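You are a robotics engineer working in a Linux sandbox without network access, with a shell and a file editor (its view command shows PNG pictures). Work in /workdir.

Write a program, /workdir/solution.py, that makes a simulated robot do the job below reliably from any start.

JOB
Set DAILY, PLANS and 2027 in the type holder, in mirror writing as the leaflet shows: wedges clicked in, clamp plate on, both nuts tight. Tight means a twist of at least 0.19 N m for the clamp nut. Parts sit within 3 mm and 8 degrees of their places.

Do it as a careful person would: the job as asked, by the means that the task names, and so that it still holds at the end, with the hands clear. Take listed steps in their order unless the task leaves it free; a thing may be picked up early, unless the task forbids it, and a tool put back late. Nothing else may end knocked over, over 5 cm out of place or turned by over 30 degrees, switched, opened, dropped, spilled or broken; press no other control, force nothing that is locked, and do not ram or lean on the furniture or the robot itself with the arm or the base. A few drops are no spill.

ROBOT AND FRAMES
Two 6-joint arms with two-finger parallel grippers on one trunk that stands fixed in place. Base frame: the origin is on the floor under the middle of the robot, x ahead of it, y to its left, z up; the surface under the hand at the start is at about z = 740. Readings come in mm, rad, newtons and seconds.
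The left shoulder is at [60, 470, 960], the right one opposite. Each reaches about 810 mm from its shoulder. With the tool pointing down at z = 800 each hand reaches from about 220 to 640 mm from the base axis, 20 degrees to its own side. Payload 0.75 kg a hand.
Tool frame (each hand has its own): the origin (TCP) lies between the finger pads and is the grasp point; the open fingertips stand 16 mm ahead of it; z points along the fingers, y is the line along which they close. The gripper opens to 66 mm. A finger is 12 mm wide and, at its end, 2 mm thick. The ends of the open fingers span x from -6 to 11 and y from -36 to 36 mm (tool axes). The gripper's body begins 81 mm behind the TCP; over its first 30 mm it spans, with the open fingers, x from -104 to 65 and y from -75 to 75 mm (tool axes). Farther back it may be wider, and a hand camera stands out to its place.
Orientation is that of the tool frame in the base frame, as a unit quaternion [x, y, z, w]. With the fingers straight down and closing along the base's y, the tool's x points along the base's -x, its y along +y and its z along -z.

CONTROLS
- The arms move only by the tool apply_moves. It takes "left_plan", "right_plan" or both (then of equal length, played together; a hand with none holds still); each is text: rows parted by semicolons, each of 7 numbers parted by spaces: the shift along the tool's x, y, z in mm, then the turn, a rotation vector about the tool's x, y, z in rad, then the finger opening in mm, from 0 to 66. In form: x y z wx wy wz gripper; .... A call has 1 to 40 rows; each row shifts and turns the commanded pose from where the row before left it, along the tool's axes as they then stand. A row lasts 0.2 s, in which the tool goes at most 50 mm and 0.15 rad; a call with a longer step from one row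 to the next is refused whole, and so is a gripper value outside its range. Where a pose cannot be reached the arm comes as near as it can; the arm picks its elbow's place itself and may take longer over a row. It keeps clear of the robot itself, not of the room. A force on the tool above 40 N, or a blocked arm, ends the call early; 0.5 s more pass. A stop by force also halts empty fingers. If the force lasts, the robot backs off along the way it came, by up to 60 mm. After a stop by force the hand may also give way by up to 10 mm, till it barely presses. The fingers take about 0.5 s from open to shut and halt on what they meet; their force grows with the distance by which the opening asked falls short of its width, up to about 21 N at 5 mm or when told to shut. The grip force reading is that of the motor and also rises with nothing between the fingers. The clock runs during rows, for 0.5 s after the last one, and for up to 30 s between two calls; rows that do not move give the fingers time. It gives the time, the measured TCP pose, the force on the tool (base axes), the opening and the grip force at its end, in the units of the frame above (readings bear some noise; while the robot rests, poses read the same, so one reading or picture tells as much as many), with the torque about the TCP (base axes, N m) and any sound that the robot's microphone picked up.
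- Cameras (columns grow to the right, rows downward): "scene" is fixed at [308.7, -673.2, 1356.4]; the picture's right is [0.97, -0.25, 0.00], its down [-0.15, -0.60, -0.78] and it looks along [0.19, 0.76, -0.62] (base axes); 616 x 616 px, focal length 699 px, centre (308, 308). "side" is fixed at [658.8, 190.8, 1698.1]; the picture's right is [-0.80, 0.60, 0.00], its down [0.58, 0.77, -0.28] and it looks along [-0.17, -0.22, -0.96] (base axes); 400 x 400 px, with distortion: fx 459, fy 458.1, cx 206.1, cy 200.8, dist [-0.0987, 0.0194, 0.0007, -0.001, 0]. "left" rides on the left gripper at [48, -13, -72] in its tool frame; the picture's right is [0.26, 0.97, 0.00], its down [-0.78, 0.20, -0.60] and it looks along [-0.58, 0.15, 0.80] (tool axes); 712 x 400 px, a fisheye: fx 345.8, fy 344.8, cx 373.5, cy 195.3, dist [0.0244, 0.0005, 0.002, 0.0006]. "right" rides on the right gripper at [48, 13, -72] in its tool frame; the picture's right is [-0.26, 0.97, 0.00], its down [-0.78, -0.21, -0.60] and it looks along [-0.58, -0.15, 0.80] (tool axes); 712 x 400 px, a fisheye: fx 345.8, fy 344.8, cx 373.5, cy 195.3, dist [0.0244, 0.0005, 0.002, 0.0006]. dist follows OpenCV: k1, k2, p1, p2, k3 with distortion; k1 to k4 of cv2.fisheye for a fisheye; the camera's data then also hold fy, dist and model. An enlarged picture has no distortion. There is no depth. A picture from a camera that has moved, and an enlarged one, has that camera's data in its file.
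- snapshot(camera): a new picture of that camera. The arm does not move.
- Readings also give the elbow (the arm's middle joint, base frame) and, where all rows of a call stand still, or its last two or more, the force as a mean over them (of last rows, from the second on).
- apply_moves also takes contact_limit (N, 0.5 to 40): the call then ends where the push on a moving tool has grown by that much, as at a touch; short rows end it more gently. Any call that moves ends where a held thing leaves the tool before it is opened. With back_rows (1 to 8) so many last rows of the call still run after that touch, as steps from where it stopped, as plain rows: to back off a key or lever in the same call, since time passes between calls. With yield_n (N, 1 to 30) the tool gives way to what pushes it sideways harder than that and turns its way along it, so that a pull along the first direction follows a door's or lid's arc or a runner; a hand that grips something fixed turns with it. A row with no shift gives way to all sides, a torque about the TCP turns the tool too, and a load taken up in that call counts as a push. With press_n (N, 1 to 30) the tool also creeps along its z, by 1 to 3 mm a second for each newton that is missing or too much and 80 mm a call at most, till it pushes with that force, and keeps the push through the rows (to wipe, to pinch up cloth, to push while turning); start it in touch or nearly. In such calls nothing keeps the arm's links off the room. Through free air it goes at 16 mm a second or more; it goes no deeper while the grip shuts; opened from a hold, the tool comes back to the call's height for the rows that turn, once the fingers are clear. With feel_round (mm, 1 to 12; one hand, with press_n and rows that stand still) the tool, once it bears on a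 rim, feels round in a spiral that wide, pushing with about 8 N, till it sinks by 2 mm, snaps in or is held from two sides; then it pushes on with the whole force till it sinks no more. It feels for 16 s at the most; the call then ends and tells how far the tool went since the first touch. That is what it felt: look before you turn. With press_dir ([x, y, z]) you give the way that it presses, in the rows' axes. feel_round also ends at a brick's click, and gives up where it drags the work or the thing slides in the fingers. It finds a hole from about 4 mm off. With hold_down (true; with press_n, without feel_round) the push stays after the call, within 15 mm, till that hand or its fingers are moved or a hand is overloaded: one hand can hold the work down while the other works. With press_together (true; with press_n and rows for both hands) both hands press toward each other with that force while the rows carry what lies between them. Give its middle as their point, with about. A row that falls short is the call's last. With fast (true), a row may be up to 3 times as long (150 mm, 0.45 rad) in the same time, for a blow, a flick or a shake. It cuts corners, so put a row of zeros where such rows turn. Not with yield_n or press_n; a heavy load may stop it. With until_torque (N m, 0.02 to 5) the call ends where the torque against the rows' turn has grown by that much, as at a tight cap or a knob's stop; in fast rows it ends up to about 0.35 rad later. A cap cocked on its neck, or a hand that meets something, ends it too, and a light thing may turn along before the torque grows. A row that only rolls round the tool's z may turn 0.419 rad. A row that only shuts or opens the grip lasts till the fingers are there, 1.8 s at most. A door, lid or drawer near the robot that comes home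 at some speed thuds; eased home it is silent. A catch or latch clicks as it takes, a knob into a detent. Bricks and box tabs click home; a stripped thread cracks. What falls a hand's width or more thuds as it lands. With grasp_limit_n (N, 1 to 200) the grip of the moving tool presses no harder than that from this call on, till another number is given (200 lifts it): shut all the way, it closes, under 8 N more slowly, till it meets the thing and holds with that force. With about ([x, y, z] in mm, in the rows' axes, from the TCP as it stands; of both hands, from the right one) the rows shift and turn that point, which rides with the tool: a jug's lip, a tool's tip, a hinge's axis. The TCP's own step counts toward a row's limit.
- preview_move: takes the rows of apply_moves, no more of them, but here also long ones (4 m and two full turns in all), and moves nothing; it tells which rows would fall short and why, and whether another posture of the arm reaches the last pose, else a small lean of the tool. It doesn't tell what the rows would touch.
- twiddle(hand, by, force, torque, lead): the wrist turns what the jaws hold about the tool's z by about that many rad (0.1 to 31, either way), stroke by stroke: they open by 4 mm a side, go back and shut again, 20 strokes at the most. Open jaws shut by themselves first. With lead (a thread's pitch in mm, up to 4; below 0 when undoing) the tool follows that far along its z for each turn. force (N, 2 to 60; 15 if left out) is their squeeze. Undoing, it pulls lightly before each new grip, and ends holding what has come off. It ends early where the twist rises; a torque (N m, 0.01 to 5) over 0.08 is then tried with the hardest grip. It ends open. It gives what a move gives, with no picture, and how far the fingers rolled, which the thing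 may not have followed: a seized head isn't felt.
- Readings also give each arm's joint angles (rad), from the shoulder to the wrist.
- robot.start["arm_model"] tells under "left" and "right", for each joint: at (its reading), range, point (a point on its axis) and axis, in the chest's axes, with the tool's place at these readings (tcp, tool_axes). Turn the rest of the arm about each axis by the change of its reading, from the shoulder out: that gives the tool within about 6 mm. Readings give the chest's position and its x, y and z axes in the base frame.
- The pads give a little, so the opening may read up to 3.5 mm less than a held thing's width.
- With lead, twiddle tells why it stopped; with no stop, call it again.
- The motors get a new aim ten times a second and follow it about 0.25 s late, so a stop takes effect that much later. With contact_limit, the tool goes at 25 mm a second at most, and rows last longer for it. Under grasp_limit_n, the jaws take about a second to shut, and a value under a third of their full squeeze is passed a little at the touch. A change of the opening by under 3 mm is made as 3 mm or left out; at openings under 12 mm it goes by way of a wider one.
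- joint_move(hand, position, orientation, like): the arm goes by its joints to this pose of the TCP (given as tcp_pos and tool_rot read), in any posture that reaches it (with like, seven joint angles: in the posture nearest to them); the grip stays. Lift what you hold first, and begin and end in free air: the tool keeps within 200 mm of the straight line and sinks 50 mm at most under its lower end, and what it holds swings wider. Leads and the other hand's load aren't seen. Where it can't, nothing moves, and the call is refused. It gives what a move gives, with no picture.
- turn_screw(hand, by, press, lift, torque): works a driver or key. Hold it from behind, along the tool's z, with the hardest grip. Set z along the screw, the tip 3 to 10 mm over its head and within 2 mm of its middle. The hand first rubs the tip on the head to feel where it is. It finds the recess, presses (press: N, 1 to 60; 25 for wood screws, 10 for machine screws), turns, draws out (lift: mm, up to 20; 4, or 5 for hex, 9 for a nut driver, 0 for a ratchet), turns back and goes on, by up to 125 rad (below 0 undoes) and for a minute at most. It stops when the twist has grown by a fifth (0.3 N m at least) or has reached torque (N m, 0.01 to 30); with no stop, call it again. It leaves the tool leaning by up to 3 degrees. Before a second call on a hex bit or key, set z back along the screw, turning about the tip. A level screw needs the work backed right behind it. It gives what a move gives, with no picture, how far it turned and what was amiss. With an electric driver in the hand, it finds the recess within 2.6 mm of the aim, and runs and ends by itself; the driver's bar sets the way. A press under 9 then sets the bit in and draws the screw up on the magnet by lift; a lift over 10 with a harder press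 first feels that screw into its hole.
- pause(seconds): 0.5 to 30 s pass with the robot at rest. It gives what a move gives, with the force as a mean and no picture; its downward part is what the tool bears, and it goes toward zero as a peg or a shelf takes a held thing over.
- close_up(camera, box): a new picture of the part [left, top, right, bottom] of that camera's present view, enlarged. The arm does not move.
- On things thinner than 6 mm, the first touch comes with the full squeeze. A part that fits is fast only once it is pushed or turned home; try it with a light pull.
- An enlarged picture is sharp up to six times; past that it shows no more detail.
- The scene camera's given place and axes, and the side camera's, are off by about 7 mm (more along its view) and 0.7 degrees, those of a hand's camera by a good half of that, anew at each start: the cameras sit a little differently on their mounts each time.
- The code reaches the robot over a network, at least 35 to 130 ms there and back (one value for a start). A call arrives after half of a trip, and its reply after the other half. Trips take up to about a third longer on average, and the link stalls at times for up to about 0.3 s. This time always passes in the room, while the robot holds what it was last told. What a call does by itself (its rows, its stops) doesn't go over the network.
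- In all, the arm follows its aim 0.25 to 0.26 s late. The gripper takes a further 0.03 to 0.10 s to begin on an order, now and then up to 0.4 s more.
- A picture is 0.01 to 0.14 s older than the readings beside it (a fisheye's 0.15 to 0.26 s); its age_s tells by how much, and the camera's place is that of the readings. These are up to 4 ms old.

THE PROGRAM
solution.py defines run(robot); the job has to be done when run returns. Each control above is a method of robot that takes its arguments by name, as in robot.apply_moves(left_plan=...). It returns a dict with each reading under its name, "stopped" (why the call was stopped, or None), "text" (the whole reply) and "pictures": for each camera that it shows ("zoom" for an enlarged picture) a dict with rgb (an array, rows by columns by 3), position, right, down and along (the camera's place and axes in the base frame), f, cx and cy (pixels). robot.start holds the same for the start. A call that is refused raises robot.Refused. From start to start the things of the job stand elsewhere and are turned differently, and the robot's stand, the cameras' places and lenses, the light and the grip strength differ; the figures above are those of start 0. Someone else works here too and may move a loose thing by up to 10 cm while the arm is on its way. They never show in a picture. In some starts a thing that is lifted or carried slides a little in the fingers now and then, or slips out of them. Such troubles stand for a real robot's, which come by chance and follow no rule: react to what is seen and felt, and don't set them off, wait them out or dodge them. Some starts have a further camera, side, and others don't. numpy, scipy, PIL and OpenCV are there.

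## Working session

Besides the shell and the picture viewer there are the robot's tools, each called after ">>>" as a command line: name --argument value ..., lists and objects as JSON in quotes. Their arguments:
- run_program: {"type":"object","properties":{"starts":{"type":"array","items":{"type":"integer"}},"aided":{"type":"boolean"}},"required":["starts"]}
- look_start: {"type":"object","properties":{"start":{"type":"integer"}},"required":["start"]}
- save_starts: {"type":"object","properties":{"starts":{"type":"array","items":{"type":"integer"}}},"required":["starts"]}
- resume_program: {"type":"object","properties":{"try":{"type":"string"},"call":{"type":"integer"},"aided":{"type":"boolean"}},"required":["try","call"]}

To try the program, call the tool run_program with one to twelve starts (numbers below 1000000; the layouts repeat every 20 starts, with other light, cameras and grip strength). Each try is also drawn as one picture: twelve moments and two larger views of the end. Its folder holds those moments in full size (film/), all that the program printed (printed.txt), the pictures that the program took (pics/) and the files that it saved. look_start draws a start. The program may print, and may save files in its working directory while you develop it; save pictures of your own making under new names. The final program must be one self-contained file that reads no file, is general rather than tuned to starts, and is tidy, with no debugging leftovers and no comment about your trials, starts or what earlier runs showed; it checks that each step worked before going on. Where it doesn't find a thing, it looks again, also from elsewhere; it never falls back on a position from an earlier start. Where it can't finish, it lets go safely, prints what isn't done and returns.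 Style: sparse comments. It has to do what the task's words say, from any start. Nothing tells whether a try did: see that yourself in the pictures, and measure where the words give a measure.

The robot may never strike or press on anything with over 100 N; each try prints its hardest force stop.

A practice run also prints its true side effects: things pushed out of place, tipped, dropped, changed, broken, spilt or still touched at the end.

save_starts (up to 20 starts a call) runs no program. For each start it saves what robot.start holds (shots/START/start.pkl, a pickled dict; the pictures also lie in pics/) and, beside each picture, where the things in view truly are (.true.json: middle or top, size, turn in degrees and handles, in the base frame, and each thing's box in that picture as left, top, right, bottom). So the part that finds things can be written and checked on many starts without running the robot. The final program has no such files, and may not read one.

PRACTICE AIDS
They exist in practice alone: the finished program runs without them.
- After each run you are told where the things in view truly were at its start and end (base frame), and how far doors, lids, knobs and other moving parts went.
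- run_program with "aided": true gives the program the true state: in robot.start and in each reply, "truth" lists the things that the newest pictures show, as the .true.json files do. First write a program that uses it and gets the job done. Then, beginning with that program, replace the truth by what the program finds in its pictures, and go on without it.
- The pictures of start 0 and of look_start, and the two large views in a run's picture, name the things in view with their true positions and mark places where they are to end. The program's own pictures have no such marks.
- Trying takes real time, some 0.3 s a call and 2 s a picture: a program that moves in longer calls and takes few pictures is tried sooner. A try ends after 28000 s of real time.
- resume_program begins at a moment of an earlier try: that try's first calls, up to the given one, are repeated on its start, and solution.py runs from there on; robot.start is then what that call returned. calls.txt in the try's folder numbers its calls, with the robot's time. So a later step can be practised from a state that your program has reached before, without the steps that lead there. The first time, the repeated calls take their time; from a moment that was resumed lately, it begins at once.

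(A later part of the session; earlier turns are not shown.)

```bash
cd /workdir && sed -n 1,360p src/d_job.py
```

```text
TYPE = [KINDS[name] for name in GLYPHS]
FAMILIES = (TYPE, [KINDS['wedge']], [KINDS['nut']], [KINDS['plate']])
TRAVEL_HEIGHT = 92.0
FINE = np.array([0.8, 0.8, 1.2, 1.5, 1.0, 1.0])
FAIR = np.array([1.5, 1.5, 2.5, 2.0, 2.0, 2.0])
TOUCH = (0, 0, 0)
PLATE_PLACE = flat(0, -56.7, BED, -np.pi / 2)
NUT_SEAT, NUT_FLATS, THREAD, FIRST_ROLL = BED + 4, 21.3, 38.0, -2.77
TIGHT, ROLL_FRICTION = 0.19, 0.07
SEARCH = np.vstack([np.zeros((2, 2)), circle(0, 0, 1.2, 6), circle(0, 0, 2.3, 9)])
BACK_OF_MAT = 198.0
FIRST_SPOTS = ((-12, 190), (-12, 285), (115, 215))
FARTHER_SPOTS = (((150, 290), (150, 160)), ((0, 30), (70, 90), (-100, 70)),
                 ((-100, 210), (-90, 340), (20, 380), (115, 330), (130, 75)))
NEEDED = [name for _, text in ROWS for name in text] + ['wedge'] * 3 + ['plate'] + ['nut'] * 2


class Part:
    def __init__(self, kind, T):
        self.kind, self.pose, self.landmark = kind, T, None
        self.fitted, self.secured, self.turned = False, False, 0.0

    @property
    def xy(self):
        return self.pose[:2, 3]

    @property
    def on_holder(self):
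        return (np.abs(self.xy) < HALF_SIZE).all()


def grasp(heading, lean, ahead, height, at=(0, 0)):
    """A tool pose in a part's frame, with the fingertips at a height and a little ahead of a point."""
    a = np.radians(heading)
    return tips_at([at[0] + ahead * np.cos(a), at[1] + ahead * np.sin(a), height], leaning(heading, lean))


def usual_grasp(kind, heading, lean):
    ahead, height, at = {'wedge': (1.5, 9.5, (0, 0)), 'nut': (2, 4.5, (0, 0)), 'plate': (3.5, 9, KNOB)}.get(kind.name, (3, 18, (0, 0)))
    return grasp(heading, lean, ahead, height, at)


def gripped_width(kind, local):
    return 14.0 if kind.name == 'plate' else kind.size[np.abs(local[:2, 1]).argmax()]


def hand_points(opening):
    """Points on the fingers and on the front of the gripper's body, in the tool's frame."""
    edges = [((x, y, TIP), (far_x, far_y, -45)) for x, far_x in ((6, 22), (0, 0), (-6, -32)) for y, far_y in ((0, 0), (2, 25))]
    edges += [((x, 25, -45), (x, 62, -52)) for x in (-20, 0, 22)]
    finger = np.vstack([np.linspace(a, b, 9) for a, b in edges]) + [0, opening / 2, 0]
    body = raised(np.moveaxis(np.mgrid[-104:66:13, -75:76:15], 0, -1).reshape(-1, 2), -81.0)
    return np.vstack([finger, finger * [1, -1, 1], body])


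class Job:
    def __init__(self, robot):
        self.robot = robot
        self.right, self.left = Arm(robot, 'right'), Arm(robot, 'left')
        self.parts, self.rows = [], [[] for _ in ROWS]

    def other(self, arm):
        return self.left if arm is self.right else self.right

    # Getting about and seeing

    def viewpoint(self, arm, x, y, z):
        poses = [tips_at([x, y, z], leaning(heading * arm.sign, 33)) for heading in (90, 75, 60, 45)]
        return next((T for T in poses if arm.room(T) > 0.42), poses[-1])

    def travel(self, arm, goal):
        """Up, across and down to a pose of the tool."""
        now = arm.tool
        height = max(TRAVEL_HEIGHT, min(now[2, 3], goal[2, 3]))
        arm.go(*[shift(z=height - T[2, 3]) @ T for T in (now, goal) if T[2, 3] < height - 3], goal)

    def approach(self, arm, goal, opening):
        """As travel, but directly where the hand is close by already."""
        arm.asked = opening
        if np.linalg.norm((arm.tool - goal)[:2, 3]) < 30:
            arm.go(goal)
        else:
            self.travel(arm, goal)

    def park(self, arm):
        goal = self.viewpoint(arm, -70, -290 * arm.sign, 140)
        if np.linalg.norm(arm.tool[:3, 3] - goal[:3, 3]) > 40:
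            self.travel(arm, goal)
            arm.anchor()

    def cover(self, view, holder):
        for part in self.parts:
            if part.fitted:
                view.cover(part.kind.corners(1.5), holder @ part.pose, FITTED)

    def look(self, arm, box=None):
        view = arm.look(box)
        self.cover(view, np.eye(4))
        if arm.part:
            view.cover(arm.part.kind.corners(3), arm.tool @ arm.held, HELD)
        return view

    def outlines(self):
        return [HOLDER] + [part.landmark for part in self.parts if part.landmark]

    def check(self, arm):
        """Takes the hand's pose from the holder, and that of what it holds from the same picture."""
        view = self.look(arm)
        known = arm.register(view, self.outlines())
        if arm.part:
            kind = arm.part.kind
            turn = 0.03 if kind.period > 1 else 0.001
            T, alike = view.locate(kind, arm.tool @ arm.held, spread(2, 2, 1.5, 0.03, 0.02, turn), 6)
            if alike < kind.enough:
                raise Failed('%s is not in the hand as it was taken' % kind.name)
            arm.held = inv(arm.tool) @ T
        if not known:
            raise Failed('the holder is not where it was')
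        return view

    def take_bearings(self, arm):
        self.park(self.other(arm))
        arm.asked = 66
        if arm.calibrated:
            arm.cov[6:10, 6:10] += spread(5, 5, 0, 0.06)
            self.travel(arm, self.viewpoint(arm, 0, -15 * arm.sign, 110))
            if arm.register(self.look(arm), self.outlines()):
                return
        for x, y in ((-10, -30), (-40, 40), (-30, -110), (50, -80), (-100, 0)):
            arm.asked = 66
            self.travel(arm, self.viewpoint(arm, x, y * arm.sign, 170))
            view, before = arm.look(), arm.state.copy()
            found = view.find_holder([x, y * arm.sign])
            self.cover(view, found)
            found, _, count, share = view.fit(self.outlines(), found, spread(6, 6, 8, 0.04, 0.04, 0.05), 10)
            if count < 120 or share < 0.38:
                continue
            holder = flat(*arm.state[6:10]) @ flat(*found[:2, 3], 0, yaw_of(found))
            arm.state[6:10] = *holder[:3, 3], yaw_of(holder)
            arm.asked = 44
            for x in (0, 12, -12):
                arm.go(self.viewpoint(arm, x, -15 * arm.sign, 100))
                if arm.calibrated or arm.calibrate(arm.look([243, 20, 503, 280])):
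                    if arm.register(self.look(arm), self.outlines()):
                        return
            arm.state = before
        raise Failed('the type holder was not found')

    def note(self, view, centre, half, base):
        """Lists the loose parts that a view shows on the mat or, given a base height, on the holder."""
        for family in FAMILIES:
            for kind, T, _ in view.detect(family, centre, half, base):
                part = Part(kind, flat(*T[:2, 3], T[2, 3] if base else 0, yaw_of(T)))
                near = [p for p in self.parts if np.linalg.norm(p.xy - part.xy) < (25 if p.fitted else 15)]
                known = any(p.fitted and p.kind is kind for p in near)
                if part.on_holder == bool(base) and T[0, 3] < BACK_OF_MAT and not known:
                    self.parts = [p for p in self.parts if p.fitted or p not in near] + [part]

    def missing(self):
        names = [part.kind.name for part in self.parts]
        return [name for name in sorted(set(NEEDED)) if names.count(name) < NEEDED.count(name)]

    def survey(self, arm, spots):
        self.park(self.other(arm))
        arm.asked = 66
        for x, y in spots:
            self.travel(arm, self.viewpoint(arm, x, -y * arm.sign, 150))
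            self.note(arm.look(MIDDLE), [x, -y * arm.sign], 150, 0.0 if y > 60 else FLOOR + 4)

    def take_stock(self):
        """Finds the holder and all loose parts afresh, looking farther afield for any that are missing."""
        self.parts = [part for part in self.parts if part.fitted]
        for arm in (self.left, self.right):
            self.take_bearings(arm)
            self.survey(arm, FIRST_SPOTS)
        for part in [p for p in self.parts if p.kind.name == 'nut' and p.fitted and not p.secured]:
            if not self.on_stud(part, 9):
                self.parts.remove(part)
        for spots in FARTHER_SPOTS:
            for arm in (self.right, self.left):
                if self.missing():
                    self.survey(arm, spots)
        if self.missing():
            raise Failed('%s not found' % ', '.join(self.missing()))

    def measure(self, view, part, slack=4.5):
        """Where a fitted part lies, or None if it isn't seen at its place and height."""
        T, alike = view.locate(part.kind, part.pose, spread(2, 2, 0.01, 0.01, 0.01, 0.04), 8)
        rise = view.refine(part.kind, T, spread(2, 2, 4, 0.01, 0.01, 0.04))[0][2, 3] - T[2, 3]
        return T if alike > part.kind.enough and abs(rise) < slack else None

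    # Taking and letting go

    def clearance(self, tool, opening, ignore):
        """By how much the hand stays above the mat, the holder, the leaflet and the parts."""
        X = apply(tool, hand_points(opening))
        ground = np.maximum(0, 2.5 * (X[:, 0] - BACK_OF_MAT))
        boxes = [(p.pose, p.kind.size[:2] / 2, p.pose[2, 3] + max(p.kind.top, 16)) for p in self.parts if p is not ignore]
        boxes += [(flat(*(a + b)[:2] / 2), (b - a)[:2] / 2, b[2]) for a, b in HOLDER.bars]
        for T, half, top in boxes + [(flat(*stud), np.array([3, 3]), STUD_TOP) for stud in STUDS]:
            ground = np.maximum(ground, top * (np.abs(apply(inv(T), X)[:, :2]) < half + 2).all(1))
        return (X[:, 2] - ground).min()

    def opening_for(self, arm, part, T, local):
        """The widest useful opening with which a grasp of the part at T is reached without touching anything."""
        width = gripped_width(part.kind, local)
        if arm.room(T @ local) > 0.42:
            return next((width + gap for gap in (21, 15, 10) if self.clearance(T @ local, width + gap, part) > 0.5), None)

    def fetch(self, name, options):
        """Chooses a loose part and the first arm and grasp that reach it; if none does, it is moved to a better place."""
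        parts = sorted((p for p in self.parts if p.kind.name == name and not p.fitted), key=lambda p: p.xy[1])
        parts = [p for p in parts if p.on_holder] or parts
        for _ in range(4):
            for part in parts:
                part.pose = flat(*part.pose[:3, 3], wrap(yaw_of(part.pose), part.kind.period))
                for arm, local in options(part):
                    if self.opening_for(arm, part, part.pose, local):
                        return arm, part, local
            self.relocate(parts[0])
        raise Failed('%s lies where it cannot be taken' % name)

    def free_place(self, arm, part, held):
        """A clear spot on the mat where the arm can put the part down, as nearly square to the holder as may be."""
        spots = [(x, -y * arm.sign) for x in range(-45, 125, 15) for y in range(145, 335, 15)]
        spots.sort(key=lambda xy: np.linalg.norm(np.subtract(xy, [0, -220 * arm.sign])))
        reach = np.linalg.norm(part.kind.size[:2]) / 2
        for gap in (20, 10):
            clear = [xy for xy in spots if all(
                np.linalg.norm(np.maximum(np.abs(apply(inv(p.pose), [*xy, 0])[:2]) - p.kind.size[:2] / 2, 0)) > reach + gap
                for p in self.parts if p is not part) and abs(xy[1]) > HALF_SIZE[1] + reach + gap]
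            for yaw in np.radians(sorted(range(-180, 180, 30), key=abs)):
                for T in (flat(*xy, 0, yaw) for xy in clear[::max(1, len(clear) // 12)]):
                    if self.opening_for(arm, part, T, inv(held)):
                        return T

    def put_down(self, arm):
        part = arm.part
        T = self.free_place(arm, part, arm.held)
        if T is None:
            raise Failed('there is no place to put %s down' % part.kind.name)
        goal = T @ inv(arm.held)
        self.travel(arm, shift(z=36) @ goal)
        arm.settle(shift(z=14) @ goal, FINGERTIPS, FAIR, 2)
        for z in (4, -1):
            arm.step(shift(z=z) @ goal, FINGERTIPS, FAIR, TOUCH)
        self.release(arm, T, arm.opening + 12, 40)
        part.fitted = False

    def relocate(self, part):
        options = []
        for arm in (self.right, self.left):
            for local in (usual_grasp(part.kind, heading, lean) for heading in (0, 90, 180, 270) for lean in (28, 14, 0)):
                if self.opening_for(arm, part, part.pose, local):
                    T = self.free_place(arm, part, inv(local))
                    if T is not None:
                        turn = abs(wrap(yaw_of(T), part.kind.period))
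                        options.append((turn - 0.2 * min(arm.room(part.pose @ local), 1), len(options), arm, local))
        if not options:
            raise Failed('%s is out of reach' % part.kind.name)
        arm, local = min(options)[2:]
        self.pick(arm, part, local)
        self.put_down(arm)

    def free_hands(self):
        for arm in (self.right, self.left):
            if arm.opening < 5 or arm.asked > 0:
                arm.part = None
            if arm.tool[2, 3] < TRAVEL_HEIGHT - 10:
                if not arm.part and 5 < arm.opening < 32:
                    arm.grip(arm.opening + 10)
                arm.go(shift(z=TRAVEL_HEIGHT - arm.tool[2, 3]) @ arm.tool, pace=10)
            arm.anchor()
            if arm.part:
                self.put_down(arm)

    def recover(self):
        self.free_hands()
        self.rows = [[part for part in row if part.fitted] for row in self.rows]
        self.take_stock()

    def pick(self, arm, part, local):
        kind, width = part.kind, gripped_width(part.kind, local)
        self.park(self.other(arm))
        arm.asked = 36 if part.fitted else self.opening_for(arm, part, part.pose, local)
        self.travel(arm, shift(z=max(32, 50 - apply(local, FINGERTIPS)[2])) @ part.pose @ local)
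        view = self.check(arm) if part.fitted else self.look(arm)
        turn = 0.05 if kind.period > 1 else 0.001
        for z in (0, 7, -7):
            T, alike = view.locate(kind, shift(z=z) @ part.pose, spread(3, 3, 5, 0.01, 0.01, turn), 8 if part.fitted else 20)
            if alike > (kind.enough if part.fitted else kind.plain):
                break
        else:
            raise Failed('%s is not where it was' % kind.name)
        part.pose = flat(*T[:2, 3], FLOOR if part.fitted else T[2, 3], yaw_of(T))
        goal = part.pose @ local
        arm.settle(shift(z=20) @ goal, FINGERTIPS, FAIR * 1.3, 3)
        arm.step(shift(z=3) @ goal, FINGERTIPS, FAIR)
        arm.settle(goal, FINGERTIPS, np.array([1.4, 1.4, 1.5 if kind in TYPE else 1.2, 2, 2, 2]), 4)
        held = inv(arm.tool) @ part.pose
        arm.grip(0)
        if not width - 4.5 < arm.opening < width + 1.5:
            raise Failed('no grip on %s' % kind.name)
        if kind.name not in ('nut', 'plate'):
            axis = np.abs(held[1, :2]).argmax()
            across = held[:3, axis] * np.sign(held[1, axis])
            held[:3, :3] = rotm(np.cross(across, [0, 1, 0])) @ held[:3, :3]
        middle = apply(held, [*(KNOB if kind.name == 'plate' else (0, 0)), apply(local, FINGERTIPS)[2]])
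        arm.part, arm.held, part.fitted, part.landmark = part, shift(y=-middle[1]) @ held, False, None

    def release(self, arm, T, opening, rise=35):
        part = arm.part
        arm.grip(opening)
        arm.part, part.pose, part.fitted = None, T, True
        arm.go(shift(z=rise) @ arm.tool, pace=10)

    # The channels

    def lower_into_channel(self, arm, x, y, nudge=0.0):
        """Dips one edge of the held part into the channel, brings it to the rail and levels the part there.
        With a nudge, the part comes down that far short of y and first finds what stands ahead of it."""
        def tilted(dx, dy, z):
            return shift(x - CHANNEL + dx, y + dy, z) @ twist([0, 0, 0, 0, -0.12, 0]) @ shift(x=12.5) @ inv(arm.held)

        def edge():
            return apply(arm.held, [-12.5, 0, 0])
        self.travel(arm, tilted(3.5, -nudge, 56))
        self.check(arm)
        arm.settle(tilted(3.5, -nudge, 49), edge(), FAIR * [1.3, 1.3, 2, 1, 1, 1], 3)
        ahead, force = (1.0, (0, 0.5, 0)) if nudge else (0, TOUCH)
        for _ in range(3):
            arm.settle(tilted(3.5, -nudge, 27), edge(), FAIR, 2)
            self.check(arm)
            arm.settle(tilted(3.5, -nudge, 23.5), edge(), FINE * [1.5, 2, 1.4, 1.5, 1.5, 1.2], 4)
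            if nudge:
                arm.step(tilted(3.5, ahead, 23.5), edge(), FAIR, force)
            arm.step(tilted(3, ahead, 16.5), edge(), FAIR, force)
            arm.step(tilted(-1, ahead, 16), edge(), FAIR, force)
            arm.step(flat(x - 1.5, y + ahead, FLOOR) @ inv(arm.held), edge(), FINE, (*force[:2], -2))
            if (arm.tool @ arm.held)[2, 3] < FLOOR + 4.5:
                return
            arm.step(shift(z=8) @ arm.tool, edge(), FAIR, TOUCH)
        raise Failed('%s did not go into its channel' % arm.part.kind.name)

    def place_of(self, index, k):
        widths = [KINDS[name].size[1] for name in ROWS[index][1][::-1]]
        return Y_END - sum(widths[:k]) - widths[k] / 2

    def slide(self, arm, index):
        """Pushes the held block, the last of its row, toward the closed end as far as the arm reaches; lets it go."""
        x, row, bottom = ROWS[index][0], self.rows[index], arm.held[:3, 3]

        def at(y):
            return flat(x, y, FLOOR - 1) @ inv(arm.held)

        def now():
            return (arm.tool @ arm.held)[1, 3]
        home = self.place_of(index, len(row) - 1)
        goal = next((y for y in np.arange(home, now(), -1.0) if arm.room(at(y)) > 0.4), now())
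        for _ in range(8):
```

```bash
cd /workdir && sed -n 360,700p src/d_job.py
```

```text
        for _ in range(8):
            if now() > goal - 4:
                break
            arm.step(at(min(now() + 14, goal)), bottom, FAIR, (0, 0.5, -1))
        for _ in range(3 if goal == home else 0):
            arm.step(at(home + 1.5), bottom, FAIR, (0, 1.8, -1))
            if now() > home - 0.8:
                break
        self.check(arm)
        T = arm.tool @ arm.held
        if T[2, 3] > FLOOR + 6 or abs(T[0, 3] - x) > 2.5:
            raise Failed('%s came out of its channel' % arm.part.kind.name)
        self.release(arm, flat(x, T[1, 3], FLOOR), 34)
        for k in range(len(row) - 2, -1, -1):
            packed = row[k + 1].xy[1] + (row[k].kind.size[1] + row[k + 1].kind.size[1]) / 2
            row[k].pose = flat(x, min(max(row[k].xy[1], packed), self.place_of(index, k)), FLOOR)

    def close_row(self, index):
        """Takes the last block again where it stands, and slides the row shut with it."""
        part, x = self.rows[index][-1], ROWS[index][0]
        ends = part.pose, flat(x, self.place_of(index, len(self.rows[index]) - 1), FLOOR)
        options = [(arm, grasp(90 * arm.sign, 35, 3, 18)) for arm in (self.left, self.right)]
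        arm, local = max(options, key=lambda o: (min(o[0].room(ends[0] @ o[1]), 0.4), o[0].room(ends[1] @ o[1])))
        self.pick(arm, part, local)
        self.slide(arm, index)

    def slot(self, arm, index, kind, local, packed=False):
        """The y nearest to a row's last block, as it stands or when packed, at which the arm can lower the next one."""
        row, x, half = self.rows[index], ROWS[index][0], kind.size[1] / 2
        top = Y_END - 7
        if row:
            last = self.place_of(index, len(row) - 1) - 2 if packed else row[-1].xy[1]
            top = last - row[-1].kind.size[1] / 2 - (6 if arm is self.right else 9)
        return next((y for y in np.arange(top - half, Y_STOP + half + 5, -1.0) if arm.room(flat(x, y, FLOOR) @ local) > 0.44), None)

    def set_type(self, index, name):
        def options(part):
            arms = (self.right, self.left) if part.xy[1] < 0 else (self.left, self.right)
            grasps = ((arm, usual_grasp(part.kind, 90 * arm.sign, lean)) for arm in arms for lean in (33, 36, 39))
            return (option for option in grasps if self.slot(option[0], index, part.kind, option[1], True) is not None)
        arm, part, local = self.fetch(name, options)
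        if self.slot(arm, index, part.kind, local) is None:
            self.close_row(index)
        y = self.slot(arm, index, part.kind, local)
        if y is None:
            raise Failed('there is no room for %s' % name)
        self.pick(arm, part, local)
        self.lower_into_channel(arm, ROWS[index][0], y)
        self.rows[index].append(part)
        self.slide(arm, index)
        return arm

    def finish_row(self, arm, index):
        """Checks that every block of a row stands in its place, and makes the row a landmark."""
        x, row = ROWS[index][0], self.rows[index]
        for _ in range(3):
            arm.asked = 66
            self.travel(arm, self.viewpoint(arm, min(x, 30), 10, 115))
            view = self.check(arm)
            poses = [self.measure(view, part) for part in row]
            if any(T is None for T in poses):
                raise Failed('a block of %s is not in its place' % ROWS[index][1])
            for part, T in zip(row, poses):
                part.pose = flat(*T[:2, 3], FLOOR, yaw_of(T))
            if row[-1].xy[1] > self.place_of(index, len(row) - 1) - 1.2:
                for part in row:
                    part.landmark = Edges(apply(part.pose, part.kind.segments), 2.5, 'light', FITTED)
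                return
            self.close_row(index)
            self.park(self.other(arm))
        raise Failed('%s could not be pushed together' % ROWS[index][1])

    def set_wedge(self, index, part=None):
        """Lowers a loose wedge into a row, or lifts the given one out and lowers it again."""
        arm, last, local = self.right, self.rows[index][-1], usual_grasp(KINDS['wedge'], 90, 30)
        x, y = ROWS[index][0], last.xy[1] - last.kind.size[1] / 2 - 11
        part = part or self.fetch('wedge', lambda _: [(arm, local)])[1]
        self.pick(arm, part, local)
        snaps = arm.snaps
        self.lower_into_channel(arm, x, y, 3.5)
        self.release(arm, flat(x, y - 0.5, FLOOR), 34, 30)
        part.secured = arm.snaps > snaps
        return part

    def press_wedge(self, part):
        """Presses the wedge's middle with the shut fingers, harder and harder, until it is heard to snap in."""
        arm, R, corner = self.right, leaning(62, 25), FINGERTIPS + [6, -2, 0]
        edgewise = R @ rotm([0, 0, np.arctan2(-R[1, 0], R[1, 1])])

        def at(z):
            return pose(edgewise, np.r_[part.xy, z] - edgewise @ corner)
        self.park(self.left)
        self.approach(arm, tips_at([*part.xy, 60], R), 0)
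        self.check(arm)
        arm.go(at(56))
        arm.settle(at(49), corner, FAIR, 2)
        arm.settle(at(37), corner, FAIR * [1, 1, 1, 1.5, 1.5, 2], 3)
        snaps = arm.snaps
        try:
            for force in (3, 10, 16, 22, 28):
                arm.step(at(BED - 1), corner, FAIR, (0, 0, -force))
                if arm.snaps > snaps or apply(arm.tool, corner)[2] > BED + 6:
                    break
        finally:
            part.secured = arm.snaps > snaps
        arm.go(at(62), pace=10)

    def wedge_row(self, index):
        wedge = self.placed('wedge', ROWS[index][0]) or self.set_wedge(index)
        for attempt in range(4):
            if attempt == 2 and not wedge.secured:
                self.set_wedge(index, wedge)
            if not wedge.secured:
                self.press_wedge(wedge)
        if not wedge.secured:
            raise Failed('the wedge of %s did not click in' % ROWS[index][1])

    # The clamp

    def set_plate(self):
        def options(part):
            def merit(local):
                ends = part.pose @ local, PLATE_PLACE @ local
                return min(self.left.room(T) for T in ends) - 0.3 * (np.ptp([self.left.solve(T)[5] for T in ends]) > np.pi)
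            grasps = sorted((usual_grasp(part.kind, h, 28) for h in range(-20, 110, 3)), key=merit, reverse=True)
            return [(self.left, local) for local in grasps if self.left.room(PLATE_PLACE @ local) > 0.4]
        arm, part, local = self.fetch('plate', options)
        self.pick(arm, part, local)

        def at(z, aside=(0, 0)):
            return shift(*aside, z - BED) @ PLATE_PLACE @ inv(arm.held)

        def between_holes():
            return apply(arm.held, [14, 0, 0])
        arm.go(shift(z=70) @ arm.tool, at(75), at(60))
        self.check(arm)
        arm.settle(at(47), between_holes(), FAIR, 2)
        for aside in SEARCH[:8] * 1.3:
            self.check(arm)
            arm.settle(at(43.5, aside), between_holes(), np.array([0.7, 0.7, 1.5, 1.2, 1.2, 0.6]))
            for z in (37, 30, BED):
                arm.step(at(z, aside), between_holes(), FINE, TOUCH)
            if (arm.tool @ arm.held)[2, 3] < BED + 6:
                break
            arm.step(at(47), between_holes(), FAIR, TOUCH)
        else:
            raise Failed('the plate did not go over the studs')
        self.release(arm, PLATE_PLACE, 30, 50)
        return part

    def check_plate(self, part):
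        arm = self.right
        self.park(self.left)
        self.approach(arm, self.viewpoint(arm, 0, -55, 95), 66)
        T = self.measure(self.check(arm), part)
        if T is None or np.linalg.norm(T[:2, 3] - PLATE_PLACE[:2, 3]) > 3:
            part.fitted = False
            raise Failed('the plate does not lie in its place')
        part.pose = shift(*np.clip(T[:2, 3] - PLATE_PLACE[:2, 3], -0.7, 0.7)) @ PLATE_PLACE
        part.landmark = Edges(apply(part.pose, part.kind.segments[:4]), 4, 'green', FITTED)

    def start_nut(self, stud):
        """Feels the stud's top with the nut's rim, then seeks the spot where the nut sinks below that height."""
        def options(part):
            return [(self.right, usual_grasp(part.kind, heading, 24)) for heading in (58, 40, 75, 20, 95, 0)]
        arm, part, local = self.fetch('nut', options)
        self.pick(arm, part, local)
        arm.held = arm.held @ flat(0, 0, 0, heading_of(inv(arm.held)) - np.radians(58))

        def at(z, aside=(0, 0)):
            return flat(*np.add(stud, aside), z) @ inv(arm.held)

        def sink(aside, tolerance):
            bottom = arm.held[:3, 3]
            arm.settle(at(top + 2.2, aside), bottom, np.array([tolerance, tolerance, 1.2, 1.5, 1.5, 3]))
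            for depth in (2, 5):
                arm.step(at(top - depth, aside), bottom, FINE * [0.6, 0.6, 1, 1, 1.5, 3], TOUCH)
            return (arm.tool @ arm.held)[2, 3]
        top = STUD_TOP + 1
        self.travel(arm, at(60))
        self.check(arm)
        arm.settle(at(48, (0, -6)), arm.held[:3, 3], FAIR, 2)
        self.check(arm)
        top = sink((0, -6), 1.5)
        for aside in SEARCH if abs(top - STUD_TOP) < 3.5 else ():
            arm.step(shift(z=top + 4 - (arm.tool @ arm.held)[2, 3]) @ arm.tool, arm.held[:3, 3], FAIR, TOUCH)
            if sink(aside, 0.5) < top - 1.7:
                self.check(arm)
                if np.linalg.norm((arm.tool @ arm.held)[:2, 3] - stud) < 3:
                    self.release(arm, flat(*stud, NUT_SEAT + 3.5), 36, 30)
                    return part
        raise Failed('the nut did not go onto its stud')

    def above_nut(self, part, roll):
        """The hand's pose for turning a nut. At no roll the grip lies across the arm's reach."""
        arm = self.right
        x, y = (apply(flat(*arm.state[6:10]), part.pose[:3, 3]) - arm.points[0])[:2]
        for lean in range(15):
            R = leaning(np.degrees(np.arctan2(y, x) - arm.state[9]), lean) @ rotm([0, 0, np.pi])
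            T = tips_at([*part.xy, NUT_SEAT + 4 + lean / 7], R)
            if arm.room(T) > 0.5:
                break
        return T @ flat(0, 0, 0, roll)

    def roll_over(self, part):
        return yaw_of(inv(self.above_nut(part, 0)) @ self.right.tool)

    def grip_nut(self, part, roll):
        arm, play = self.right, max(0, 2 - part.turned / 12)
        goal = shift(z=1.4 * play) @ self.above_nut(part, roll)
        for _ in range(3):
            if arm.roll(arm.solve(goal)[5] - arm.q[5], 0.4, 34) or np.hypot(*arm.miss(goal, FINGERTIPS)[:2]) > 6:
                arm.lift_off(34, goal[2, 3] + 24 - arm.tool[2, 3])
            if arm.tool[2, 3] > goal[2, 3] + 10:
                arm.settle(shift(z=22) @ goal, FINGERTIPS, FAIR * 2, 2)
                self.check(arm)
                arm.settle(shift(z=16) @ goal, FINGERTIPS, FAIR * [1.3, 1.3, 1.6, 1, 1, 2], 4)
            arm.settle(goal, FINGERTIPS, np.array([1.8, 1.8, 2 + 0.4 * play, 2, 2, 4]), 10)
            arm.grip(0)
            if 19 < arm.opening < 26:
                return
            arm.lift_off(34, 24)
        raise Failed('no grip on a nut')

    def on_stud(self, part, slack):
        arm = self.right
        for y in (-75, -95, -60):
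            self.travel(arm, self.viewpoint(arm, -0.8 * part.xy[0], y, 85))
            if self.measure(self.check(arm), part, slack) is not None:
                return True
        return False

    def run_down(self, part):
        """Spins a nut stroke by stroke until it bears, and returns a roll at which the fingers lie on its flats."""
        arm = self.right
        for k in range(26):
            self.grip_nut(part, FIRST_ROLL)
            before, press = arm.q[5], 7 * (k < 2)
            if press:
                arm.lean_on((0, 0, -press))
            stopped = arm.roll(2.4, 0.2, until_torque=0.12)
            part.turned += arm.q[5] - before
            end = self.roll_over(part)
            if stopped or np.linalg.norm(apply(arm.tool, FINGERTIPS)[:2] - part.xy) > 4:
                arm.lift_off(34, 24)
            elif press:
                arm.lean_on((0, 0, press))
            if 'torque' in stopped and end < FIRST_ROLL + 1.2 and part.turned > THREAD - 4:
                return end
        raise Failed('a nut did not run down')

    def twist_nut(self, part, flats):
        """Twists in small steps until, in two strokes running, the nut has stood up to more than the wanted torque.
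        A stroke ends at a high torque, or where the fingers ride up from the nut's flats."""
        arm, firm = self.right, 0
        for k in range(10):
            self.grip_nut(part, wrap(flats + 0.08, np.pi / 4) - 0.15)
            twists, openings = [], [arm.opening]
            while len(twists) < 6:
                stopped = arm.roll(0.079, 0.02)
                twists.append(arm.torque - ROLL_FRICTION)
                openings.append(arm.opening)
                riding = arm.opening > min(openings) + 0.6
                if stopped or riding or max(twists) > 1.8 * TIGHT:
                    break
            flats = self.roll_over(part) - 0.05 - 0.17 * (arm.opening - NUT_FLATS)
            arm.lift_off(34, 24)
            firm = firm + 1 if max(twists) > TIGHT * (1.8 if not riding else 1.2 if k < 4 else 1) else 0
            if firm == 2:
                return True
        return False

    def tighten(self, part):
        arm = self.right
        self.park(self.left)
        self.approach(arm, shift(z=35) @ self.above_nut(part, FIRST_ROLL), 34)
        if not any(self.twist_nut(part, self.run_down(part)) for _ in range(2)):
            raise Failed('a nut could not be twisted tight')
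        part.pose = flat(*part.xy, NUT_SEAT)
        part.secured = self.on_stud(part, 4.5)
        if not part.secured:
            raise Failed('a nut is not seen on its seat')

    def set_row(self, index):
        arm = self.right
        for name in ROWS[index][1][::-1][len(self.rows[index]):]:
            arm = self.set_type(index, name)
        if not self.rows[index][-1].landmark:
            self.finish_row(arm, index)

    def placed(self, name, x):
        return next((p for p in self.parts if p.fitted and p.kind.name == name and abs(p.xy[0] - x) < 15), None)

    def proceed(self):
        for index in range(3):
            self.set_row(index)
        for index in range(3):
            self.wedge_row(index)
        plate = self.placed('plate', 0) or self.set_plate()
        if not plate.landmark:
            self.check_plate(plate)
        for stud in STUDS:
            nut = self.placed('nut', stud[0]) or self.start_nut(stud)
            if not nut.secured:
                self.tighten(nut)
        self.park(self.right)

    def give_up(self):
        for action in (self.free_hands, lambda: self.park(self.right), lambda: self.park(self.left)):
            try:
                action()
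            except (Failed, self.robot.Refused) as trouble:
                print('Trouble:', trouble)
        done = [part.kind.name for part in self.parts if part.secured or part.landmark]
        steps = [('setting ' + text, len(row) == len(text) and row[-1].landmark) for row, (_, text) in zip(self.rows, ROWS)]
        steps += [('clicking the wedges in', done.count('wedge') == 3), ('putting the plate on', 'plate' in done),
                  ('tightening the nuts', done.count('nut') == 2)]
        print('Not done:', ', '.join(name for name, finished in steps if not finished) or 'clearing the hands')

    def work(self, fresh=True):
        setbacks, best = 0, 0
        while setbacks < 3:
            try:
                if fresh:
                    self.recover()
                return self.proceed()
            except (Failed, self.robot.Refused) as trouble:
                print('Trouble:', trouble)
                progress = sum(part.fitted for part in self.parts)
                setbacks, best, fresh = 1 if progress > best else setbacks + 1, max(best, progress), True
        self.give_up()


def run(robot):
    Job(robot).work()
```

```bash
cd /workdir && cat dev/build.py dev/tail.py dev/e10.py dev/drops.py dev/show.py dev/ld.py dev/off.py dev/quiet.txt dev/ed.py dev/tr.sh
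```

```text
"""build.py [--final] [--exp file] [--resume RUN CALL]"""
import sys,glob,pickle,zlib,base64
a=sys.argv
s='\n\n'.join(open(f).read() for f in sorted(glob.glob('/workdir/src/*.py')))
if '--final' not in a:
    r=None
    if '--resume' in a:
        i=a.index('--resume'); c=int(a[i+2]); C=pickle.load(open(f'/workdir/runs/{a[i+1]}/log.pkl','rb'))['check']
        r=(c,base64.b64encode(zlib.compress(C[c])).decode())
    s+='\nRESUME=%r\nQUIET=%r\n'%(r,open('/workdir/dev/quiet.txt').read().split())
    if '--exp' in a: s+=open(a[a.index('--exp')+1]).read()
    elif r: s+='def experiment(job): job.work(False)\n'
    s+=open('/workdir/dev/tail.py').read()
open('/workdir/solution.py','w').write(s); compile(s,'solution.py','exec')


# ---- dev hooks ----
import pickle, time, traceback, base64, zlib, io
np.set_printoptions(precision=1, suppress=True, linewidth=200, floatmode='fixed')
REAL = []
LOG, TEXT, COUNT, JOB, CHECK = [], [], [0], [None], {}
def say(*a):
    TEXT.append('%4d ' % COUNT[0] + ' '.join(('%.2f' % v if isinstance(v, float) else str(v)) for v in a))
def fmt(T):
    return '%s %s' % (T[:3, 3], np.degrees(rotv(T[:3, :3])))
class Proxy:
    def __init__(s, r): s.r, s.start, s.Refused = r, r.start, r.Refused
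    def __getattr__(s, name):
        f = getattr(s.r, name)
        def call(**k):
            t=time.time(); o = f(**k); COUNT[0] += 1; REAL.append((COUNT[0], name, round(time.time()-t,1), o.get('t')))
            LOG.append(('call', COUNT[0], name, k, {a: b for a, b in o.items() if a != 'pictures'}))
            extra = [l for l in o.get('text', '').split('\n') if l and not l.startswith(('t:', 'left_', 'right_', 'chest', 'left joints', 'right joints', 'stops so far'))]
            if o.get('stopped') or (extra and name not in ('snapshot', 'close_up')): say('  >>', name, o.get('stopped'), '|'.join(extra)[:400])
            return o
        return call
def hook(cls, name, before=None, after=None):
    f = getattr(cls, name, None)
    if f is None: return
    def g(s, *a, **k):
        m = before(s, *a, **k) if before else None
        o = f(s, *a, **k)
        if after: after(s, m, o, *a, **k)
        return o
    setattr(cls, name, g)
def _fb(s, path, still=0, push=None): return s.q.copy(), s.rising.copy(), s.falling.copy()
def _fa(s, m, o, path, still=0, push=None):
    free = push is None
    LOG.append(('follow', COUNT[0], s.side, dict(q0=m[0], rising=m[1], falling=m[2], path=np.array(path), q=s.q.copy(), qc=s.inverse(s.command, s.q), way=s.way.copy(), free=free, asked=s.asked, opening=s.opening)))
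    T = s.tool; G = s.tool_at(path[-1])
    say('   mv', s.side[0], len(path), 'tip', apply(T, FINGERTIPS), 'err', apply(T, FINGERTIPS) - apply(G, FINGERTIPS), 'dq', np.round((s.q - path[-1]) * 1e3).astype(int), *(() if free else ('C', s.reply[s.side + '_contact_force'], 'part', (T @ s.held)[:3, 3] if s.part else '')))
hook(Arm, 'follow', _fb, _fa)
def _la(s, m, o, box=None):
    if not hasattr(s, 'm0'): s.m0 = inv(s.chain(s.q)) @ stated_pose(o.picture)
    dd = stated_pose(o.picture)[:3, 3] - (s.chain(s.q) @ s.m0)[:3, 3]
    say('  look', s.side[0], box or '', dd if np.abs(dd).max() > 0.35 else '')
    LOG.append(('look', COUNT[0], s.side, dict(camera=o.camera.copy(), mount=s.mount.copy(), q=s.q.copy(), state=s.state.copy(), cov=s.cov.copy(), opening=s.opening, box=box)))
hook(Arm, 'look', None, _la)
FITS = []
hook(View, 'fit', None, lambda s, m, o, edges, *a, **k: FITS.append(o) if edges[0] is HOLDER else None)
def _ra(s, m, o, view, *a, **k):
    T = s.tool; b = max(FITS, key=lambda f: f[2]) if FITS else (0, 0, 0, 0.0); FITS.clear()
    LOG.append(('reg', COUNT[0], s.side, dict(camera=view.camera.copy(), covered=cv2.imencode('.png', view.covered)[1], ok=o, fit=b, q=s.q.copy(), before=m, after=T, mount=s.mount.copy())))
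    say('  reg', s.side[0], o, b[2], float(b[3]), 'd', apply(T, FINGERTIPS) - apply(m, FINGERTIPS), np.degrees(rotv(T[:3, :3] @ m[:3, :3].T)))
hook(Arm, 'register', lambda s, *a, **k: s.tool, _ra)
hook(Arm, 'calibrate', None, lambda s, m, o, v: say('  cal', s.side, o, s.mount[:3, 3]))
hook(Arm, 'grip', None, lambda s, m, o, g, *a, **k: say('  grip', s.side[0], g, s.opening, s.reply[s.side + '_gripper_force'], apply(s.tool, FINGERTIPS)))
hook(Arm, 'roll', None, lambda s, m, o, a, *b, **k: say('  roll', float(a), 'q %.2f lead %.0f' % (s.q[5], 1e3 * (s.inverse(s.command, s.q) - s.q)[5]), 'tip', apply(s.tool, FINGERTIPS), 'M %.2f' % s.reply[s.side + '_moment'][2], s.opening))
hook(Arm, 'lift_off', None, lambda s, m, o, *a: say('  lift tip', apply(s.tool, FINGERTIPS)))
hook(Arm, 'settle', None, lambda s, m, o, *a, **k: say('   settled', float(o)) if o > 1 else None)
DEPTH = [0]
def _db(s, *a, **k): DEPTH[0] += 1
def _da(s, m, o, *a, **k):
    DEPTH[0] -= 1
    if o: say('  det', '; '.join('%s %s %.0f %.2f' % (f[0].name, f[1][:3, 3], np.degrees(yaw_of(f[1])), f[2]) for f in o))
hook(View, 'detect', _db, _da)
hook(View, 'refine', None, lambda s, m, o, kind, T, *a, **k: None if DEPTH[0] else say('  fit', kind.name, fmt(o[0]), 'moved', o[0][:3, 3] - T[:3, 3], float(o[1])))
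def dump(job):
    def plain(o):
        if isinstance(o, Kind): return ('@kind', o.name)
        if isinstance(o, Part): return ('@part', next(i for i, p in enumerate(allparts) if p is o))
        if isinstance(o, Edges): return ('@edges', vars(o))
        if isinstance(o, Arm): return ('@arm', o.side)
        if isinstance(o, list): return [plain(v) for v in o]
        if isinstance(o, tuple): return tuple(plain(v) for v in o)
        if isinstance(o, dict): return {k: plain(v) for k, v in o.items()}
        return o
    allparts = list(job.parts)
    skip = ('robot', 'reply', 'left', 'right')
    d = lambda o: {k: plain(v) for k, v in vars(o).items() if k not in skip}
    return pickle.dumps(dict(job=d(job), parts=[d(p) for p in allparts], left=d(job.left), right=d(job.right)))
def load(blob, robot):
    S = pickle.loads(blob); job = Job.__new__(Job); job.robot = robot
    parts = [Part.__new__(Part) for _ in S['parts']]; job.left, job.right = Arm.__new__(Arm), Arm.__new__(Arm)
    def rich(o):
        if isinstance(o, tuple) and len(o) == 2 and isinstance(o[0], str) and o[0][:1] == '@':
            if o[0] == '@edges':
                e = Edges.__new__(Edges); vars(e).update(o[1]); return e
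            return KINDS[o[1]] if o[0] == '@kind' else parts[o[1]] if o[0] == '@part' else getattr(job, o[1])
        if isinstance(o, list): return [rich(v) for v in o]
        if isinstance(o, tuple): return tuple(rich(v) for v in o)
        if isinstance(o, dict): return {k: rich(v) for k, v in o.items()}
        return o
    for o, d in [(job, S['job']), (job.left, S['left']), (job.right, S['right'])] + list(zip(parts, S['parts'])): vars(o).update(rich(d))
    for p in parts: vars(p).setdefault('landmark', None); vars(p).setdefault('secured', False); vars(p).setdefault('turned', 0.0)
    for a in (job.left, job.right): vars(a).setdefault('part', None); vars(a).setdefault('snaps', 0); vars(a).setdefault('calibrated', True); a.robot = robot; a.read(robot.start)
    return job
def mark(name):
    def before(s, *a, **k):
        JOB[0] = s
        say('==', name, *[getattr(v, 'side', getattr(getattr(v, 'kind', v), 'name', v)) for v in a if not isinstance(v, np.ndarray)])
        try: CHECK[COUNT[0]] = dump(s)
        except Exception as e: say('nodump', e)
    return before
for _n, _f in list(vars(Job).items()):
    if callable(_f) and _n[0] != '_' and _n not in QUIET: hook(Job, _n, mark(_n))
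def _rb(s):
    if s.parts:
        for cam, box in (('scene', [150, 130, 616, 596]),):
            s.robot.close_up(camera=cam, box=box)
        for a in (s.left, s.right):
            if a.part: a.look()
hook(Job, 'recover', _rb)
_run = run
def print(*a, _p=print): say('PRINT', *a); _p(*a)
def run(robot):
    P = Proxy(robot); t0 = time.time()
    try:
        if RESUME:
            COUNT[0] = RESUME[0]
            JOB[0] = load(zlib.decompress(base64.b64decode(RESUME[1])), P); experiment(JOB[0])
        elif 'experiment' in globals(): experiment(Job(P))
        else: _run(P)
    except Exception:
        say(traceback.format_exc()); print(traceback.format_exc()[-200:])
    finally:
        try: CHECK[COUNT[0]] = dump(JOB[0])
        except Exception as e: say('nodump', e)
        pickle.dump(dict(log=LOG, check=CHECK, real=REAL), open('log.pkl', 'wb')); open('log.txt', 'w').write('\n'.join(TEXT) + '\n')
        print('calls', COUNT[0], 'real %.0f cpu %.0f' % (time.time() - t0, time.process_time()))
import random, json
def drop(job, rng, name, index, lo=0.0, hi=1.0):
    """pick a block, carry it toward a row and let it go on the way; returns arm, xy of release"""
    part = rng.choice([p for p in job.parts if p.kind.name == name and not p.fitted])
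    arm = job.right if part.xy[1] < 0 else job.left
    if name == 'nut': local = usual_grasp(part.kind, 58, 24)
    else: local = usual_grasp(part.kind, 90 * arm.sign, 33)
    job.pick(arm, part, local)
    x = ROWS[index][0]; y = -30 if name == 'wedge' else job.slot(arm, index, part.kind, local) or 0
    goal = shift(x - CHANNEL + 3.5, y, 56) @ twist([0, 0, 0, 0, -0.12, 0]) @ shift(x=12.5) @ inv(arm.held)
    if name == 'nut': goal = flat(*STUDS[index % 2], 60) @ inv(arm.held)
    up = arm.line(arm.q, shift(z=TRAVEL_HEIGHT - arm.tool[2, 3]) @ arm.tool, 22)
    over = arm.line(up[-1], shift(z=TRAVEL_HEIGHT - goal[2, 3]) @ goal, 22)
    i = int(rng.uniform(lo, hi) * len(over)); i = min(i, len(over) - 1)
    path = up + over[:i + 4]; n0 = len(up) + i; op = arm.opening + 5
    real = job.robot.apply_moves
    class R:
        def apply_moves(s, **k):
            key = arm.side + '_plan'; rows = k[key].split('; ')
            rows = [r if j < n0 - 1 else r.rsplit(' ', 1)[0] + ' %.1f' % op for j, r in enumerate(rows)]
            return real(**{key: '; '.join(rows)})
    arm.robot = R()
    try: arm.follow(path, 1)
    finally: arm.robot = job.robot
    arm.asked = op; arm.part = None; job.parts.remove(part)
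    return arm, apply(arm.tool_at(over[i]), FINGERTIPS)[:2]
def truth_of(reply):
    return reply.get('truth')
def experiment(job):
    rng = random.Random(int(sum(job.robot.start['left_tcp_pos']) * 10))
    job.recover()
    for name in 'YLI'[:rng.choice([1, 2, 3])]: job.set_type(0, name)
    names = list('DAPN27S0') + ['wedge', 'wedge', 'nut']; rng.shuffle(names)
    for k, name in enumerate(names):
        try:
            arm, xy = drop(job, rng, name, k % 3, 0.25, 1.1)
            say('DROP', name, arm.side, xy)
            arm.asked = 66
            job.travel(arm, job.viewpoint(arm, xy[0], xy[1] - 0 * arm.sign, 110))
            v = job.look(arm); arm.register(v, job.outlines())
            arm.look(MIDDLE)
            job.travel(arm, job.viewpoint(arm, xy[0] - 20, xy[1] - 80 * arm.sign, 110))
            arm.look(MIDDLE)
        except Failed as e:
            print('Trouble', e); job.free_hands()
    for arm in (job.left, job.right):
        job.survey(arm, FIRST_SPOTS + FARTHER_SPOTS[1])
    job.park(job.right)
exec(open('/workdir/dev/ld.py').read())
import re
def drops(pattern='031'):
    out=[]
    for d in sorted(glob.glob('/workdir/runs/%s*'%pattern)):
        r=Run(os.path.basename(d))
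        for l in open(d+'/log.txt'):
            m=re.match(r' *(\d+) DROP (\w+) (\w+) \[ *(\S+) +(\S+)\]',l)
            if m:
                c=int(m.group(1)); looks=[k for k in sorted(r.by['look']) if k>c][:3]
                out.append((r,m.group(2),m.group(3),np.array([float(m.group(4)),float(m.group(5))]),looks))
    return out
if __name__=='__main__':
    D=drops(); ims=[]
    for i,(r,name,side,xy,looks) in enumerate(D):
        v=r.view(looks[1]); u=v.pixels([*xy,20]); 
        im=np.pad(v.picture['rgb'],((200,200),(200,200),(0,0)))[int(u[1])+60:int(u[1])+340,int(u[0])+60:int(u[0])+340]
        im=cv2.resize(im,(150,150),interpolation=cv2.INTER_AREA); cv2.putText(im,'%d %s'%(i,name),(2,12),0,0.45,(0,255,0),1); ims.append(im)
    sheet(ims,11)
def truth(r,c):
    t=r.by['call'][c][4]['truth']; return t
def holder_of(r):
    for e in r.log:
        if e[0]=='call':
            for t in e[4].get('truth') or []:
                if t['name']=='type holder': return flat(*t['centre'][:2],749,np.radians(t['yaw']+90))
LONG={'7':'figure seven','2':'figure two','0':'figure zero'}
def true_drop(r,name,xy,looks):
    H=holder_of(r); nm=LONG.get(name,'letter '+name.lower())+' block'
    c=[t for k in looks for t in truth(r,k) if t['name']==nm]
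    c=[(np.linalg.norm(apply(inv(H),t['centre'])[:2]-xy),i,t) for i,t in enumerate(c)]
    if not c: return None
    t=min(c)[2]; return dict(t,centre=apply(inv(H),t['centre']),z=np.array(t['foot_top_z'])-749)
# show.py RUN cols scale calls...   (negative scale: no overlay)
exec(open('/workdir/dev/ld.py').read())
r=Run(sys.argv[1]); sc=float(sys.argv[3]); ims=[]
for c in map(int,sys.argv[4:]):
    if c in r.by.get('look',{}) and sc>0: im=draw(r.view(c),sc=sc)
    else: im=cv2.resize(r.pic(c)['rgb'],None,fx=abs(sc),fy=abs(sc),interpolation=cv2.INTER_AREA if abs(sc)<1 else cv2.INTER_CUBIC)
    cv2.putText(im,str(c),(4,18),0,0.6,(255,255,255),2); ims.append(im)
sheet(ims,int(sys.argv[2]))
import sys,pickle,time,glob,json,os
from PIL import Image
for _f in sorted(glob.glob('/workdir/src/*.py')): exec(compile(open(_f).read(),_f,'exec'))
np.set_printoptions(precision=1,suppress=True,linewidth=200,floatmode='fixed')
class Run:
    def __init__(s,name):
        s.dir=sorted(glob.glob('/workdir/runs/%s*'%name))[0]; D=pickle.load(open(s.dir+'/log.pkl','rb')); s.log,s.check=D['log'],D['check']
        fs=[f for f in sorted(glob.glob(s.dir+'/pics/*.png'),key=lambda f:int(os.path.basename(f).split('_')[0])) if not os.path.basename(f).startswith('000_')]
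        cs=[e[1] for e in s.log if e[0]=='call' and e[2] in('snapshot','close_up')]
        s.file=dict(zip(cs[::-1],fs[::-1])); s.by={}
        for e in s.log: s.by.setdefault(e[0],{})[e[1]]=e
    def pic(s,c):
        f=s.file[c]; p=json.load(open(f[:-4]+'.json')); p['rgb']=np.array(Image.open(f).convert('RGB')); return p
    def view(s,c,reg=True):
        L=s.by['look'][c][3]; R=s.by.get('reg',{}).get(c)
        v=View(s.pic(c),(R[3] if R and reg else L)['camera'].copy())
        if R and R[3]['covered'].size!=v.covered.size//8: v.covered=cv2.imdecode(R[3]['covered'],0)
        else: v.cover_fingers(L['camera']@inv(L['mount']),L['opening'])
        return v
def draw(v,items=None,sc=1.0,mask=True):
    im=v.picture['rgb'].copy()
    if mask: im[cv2.morphologyEx(v.covered,cv2.MORPH_GRADIENT,np.ones((2,2),np.uint8))>0]=(0,0,255)
    im=cv2.resize(im,None,fx=sc,fy=sc,interpolation=cv2.INTER_CUBIC)
    if items is None: items=[(HOLDER.X[HOLDER.in_sight(v.camera[:3,3])],np.eye(4))]
    for X,T in items:
        for u in v.pixels(X,T):
            if np.abs(u).max()<3000: cv2.circle(im,tuple(int(round(a)) for a in ((u+.5)*sc-.5)*8),6,(0,255,0),-1,cv2.LINE_AA,3)
    return im
def sheet(ims,cols=2,out='/tmp/m.png'):
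    h=max(i.shape[0] for i in ims); w=max(i.shape[1] for i in ims); W=np.zeros((h*-(-len(ims)//cols),w*cols,3),np.uint8)
    for k,i in enumerate(ims): W[k//cols*h:k//cols*h+i.shape[0],k%cols*w:k%cols*w+i.shape[1]]=i
    Image.fromarray(W).save(out)
exec(open('/workdir/dev/ld.py').read())
import zlib, base64
RESUME=None; QUIET=[]
_t=open('/workdir/dev/tail.py').read()
exec(_t[_t.index('def dump(job)'):_t.index('def mark(name)')])
class Fake:
    def __init__(s,start): s.start=start
def offline(run,call):
    r=Run(run); c=max(k for k,e in r.by['call'].items() if k<=call and 'left_opening' in e[4])
    return r,load(r.check[call],Fake(r.by['call'][c][4]))
cover outlines other viewpoint travel look note slot park check work register measure place_of set_row clearance opening_for free_place missing proceed fetch placed approach
free_hands wedge_row above_nut grip_nut
 roll_over
import re
G,V,A,J='src/a_geom.py','src/b_vision.py','src/c_arm.py','src/d_job.py'
def sub(f,a,b,n=1):
    s=open(f).read(); assert s.count(a)>=1,(f,a); assert n!=1 or s.count(a)==1,(f,a,s.count(a)); open(f,'w').write(s.replace(a,b))
def block(f,name,new):
    s=open(f).read()
    m=re.search(r'    def %s\(.*?(?=\n    def |\n    @|\n    # |\n\n\ndef |\n\n\nclass |\Z)'%name,s,re.S); assert m,name
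    open(f,'w').write(s[:m.start()]+new.strip('\n')+('\n' if s[m.end():].startswith('\n    ') or m.end()==len(s) else '')+s[m.end():])
#!/bin/bash
# tr.sh RUN from to : condensed log
awk -v a=$2 -v b=$3 '$1>=a && $1<=b' $(ls -d /workdir/runs/$1* | head -1)/log.txt | grep -v "  look" | sed -E 's/ +/ /g; s/\[ /[/g; s/ dq \[[^]]*\]//; s/ C \[[^]]*\]/ C/' | cut -c1-${4:-130}
```

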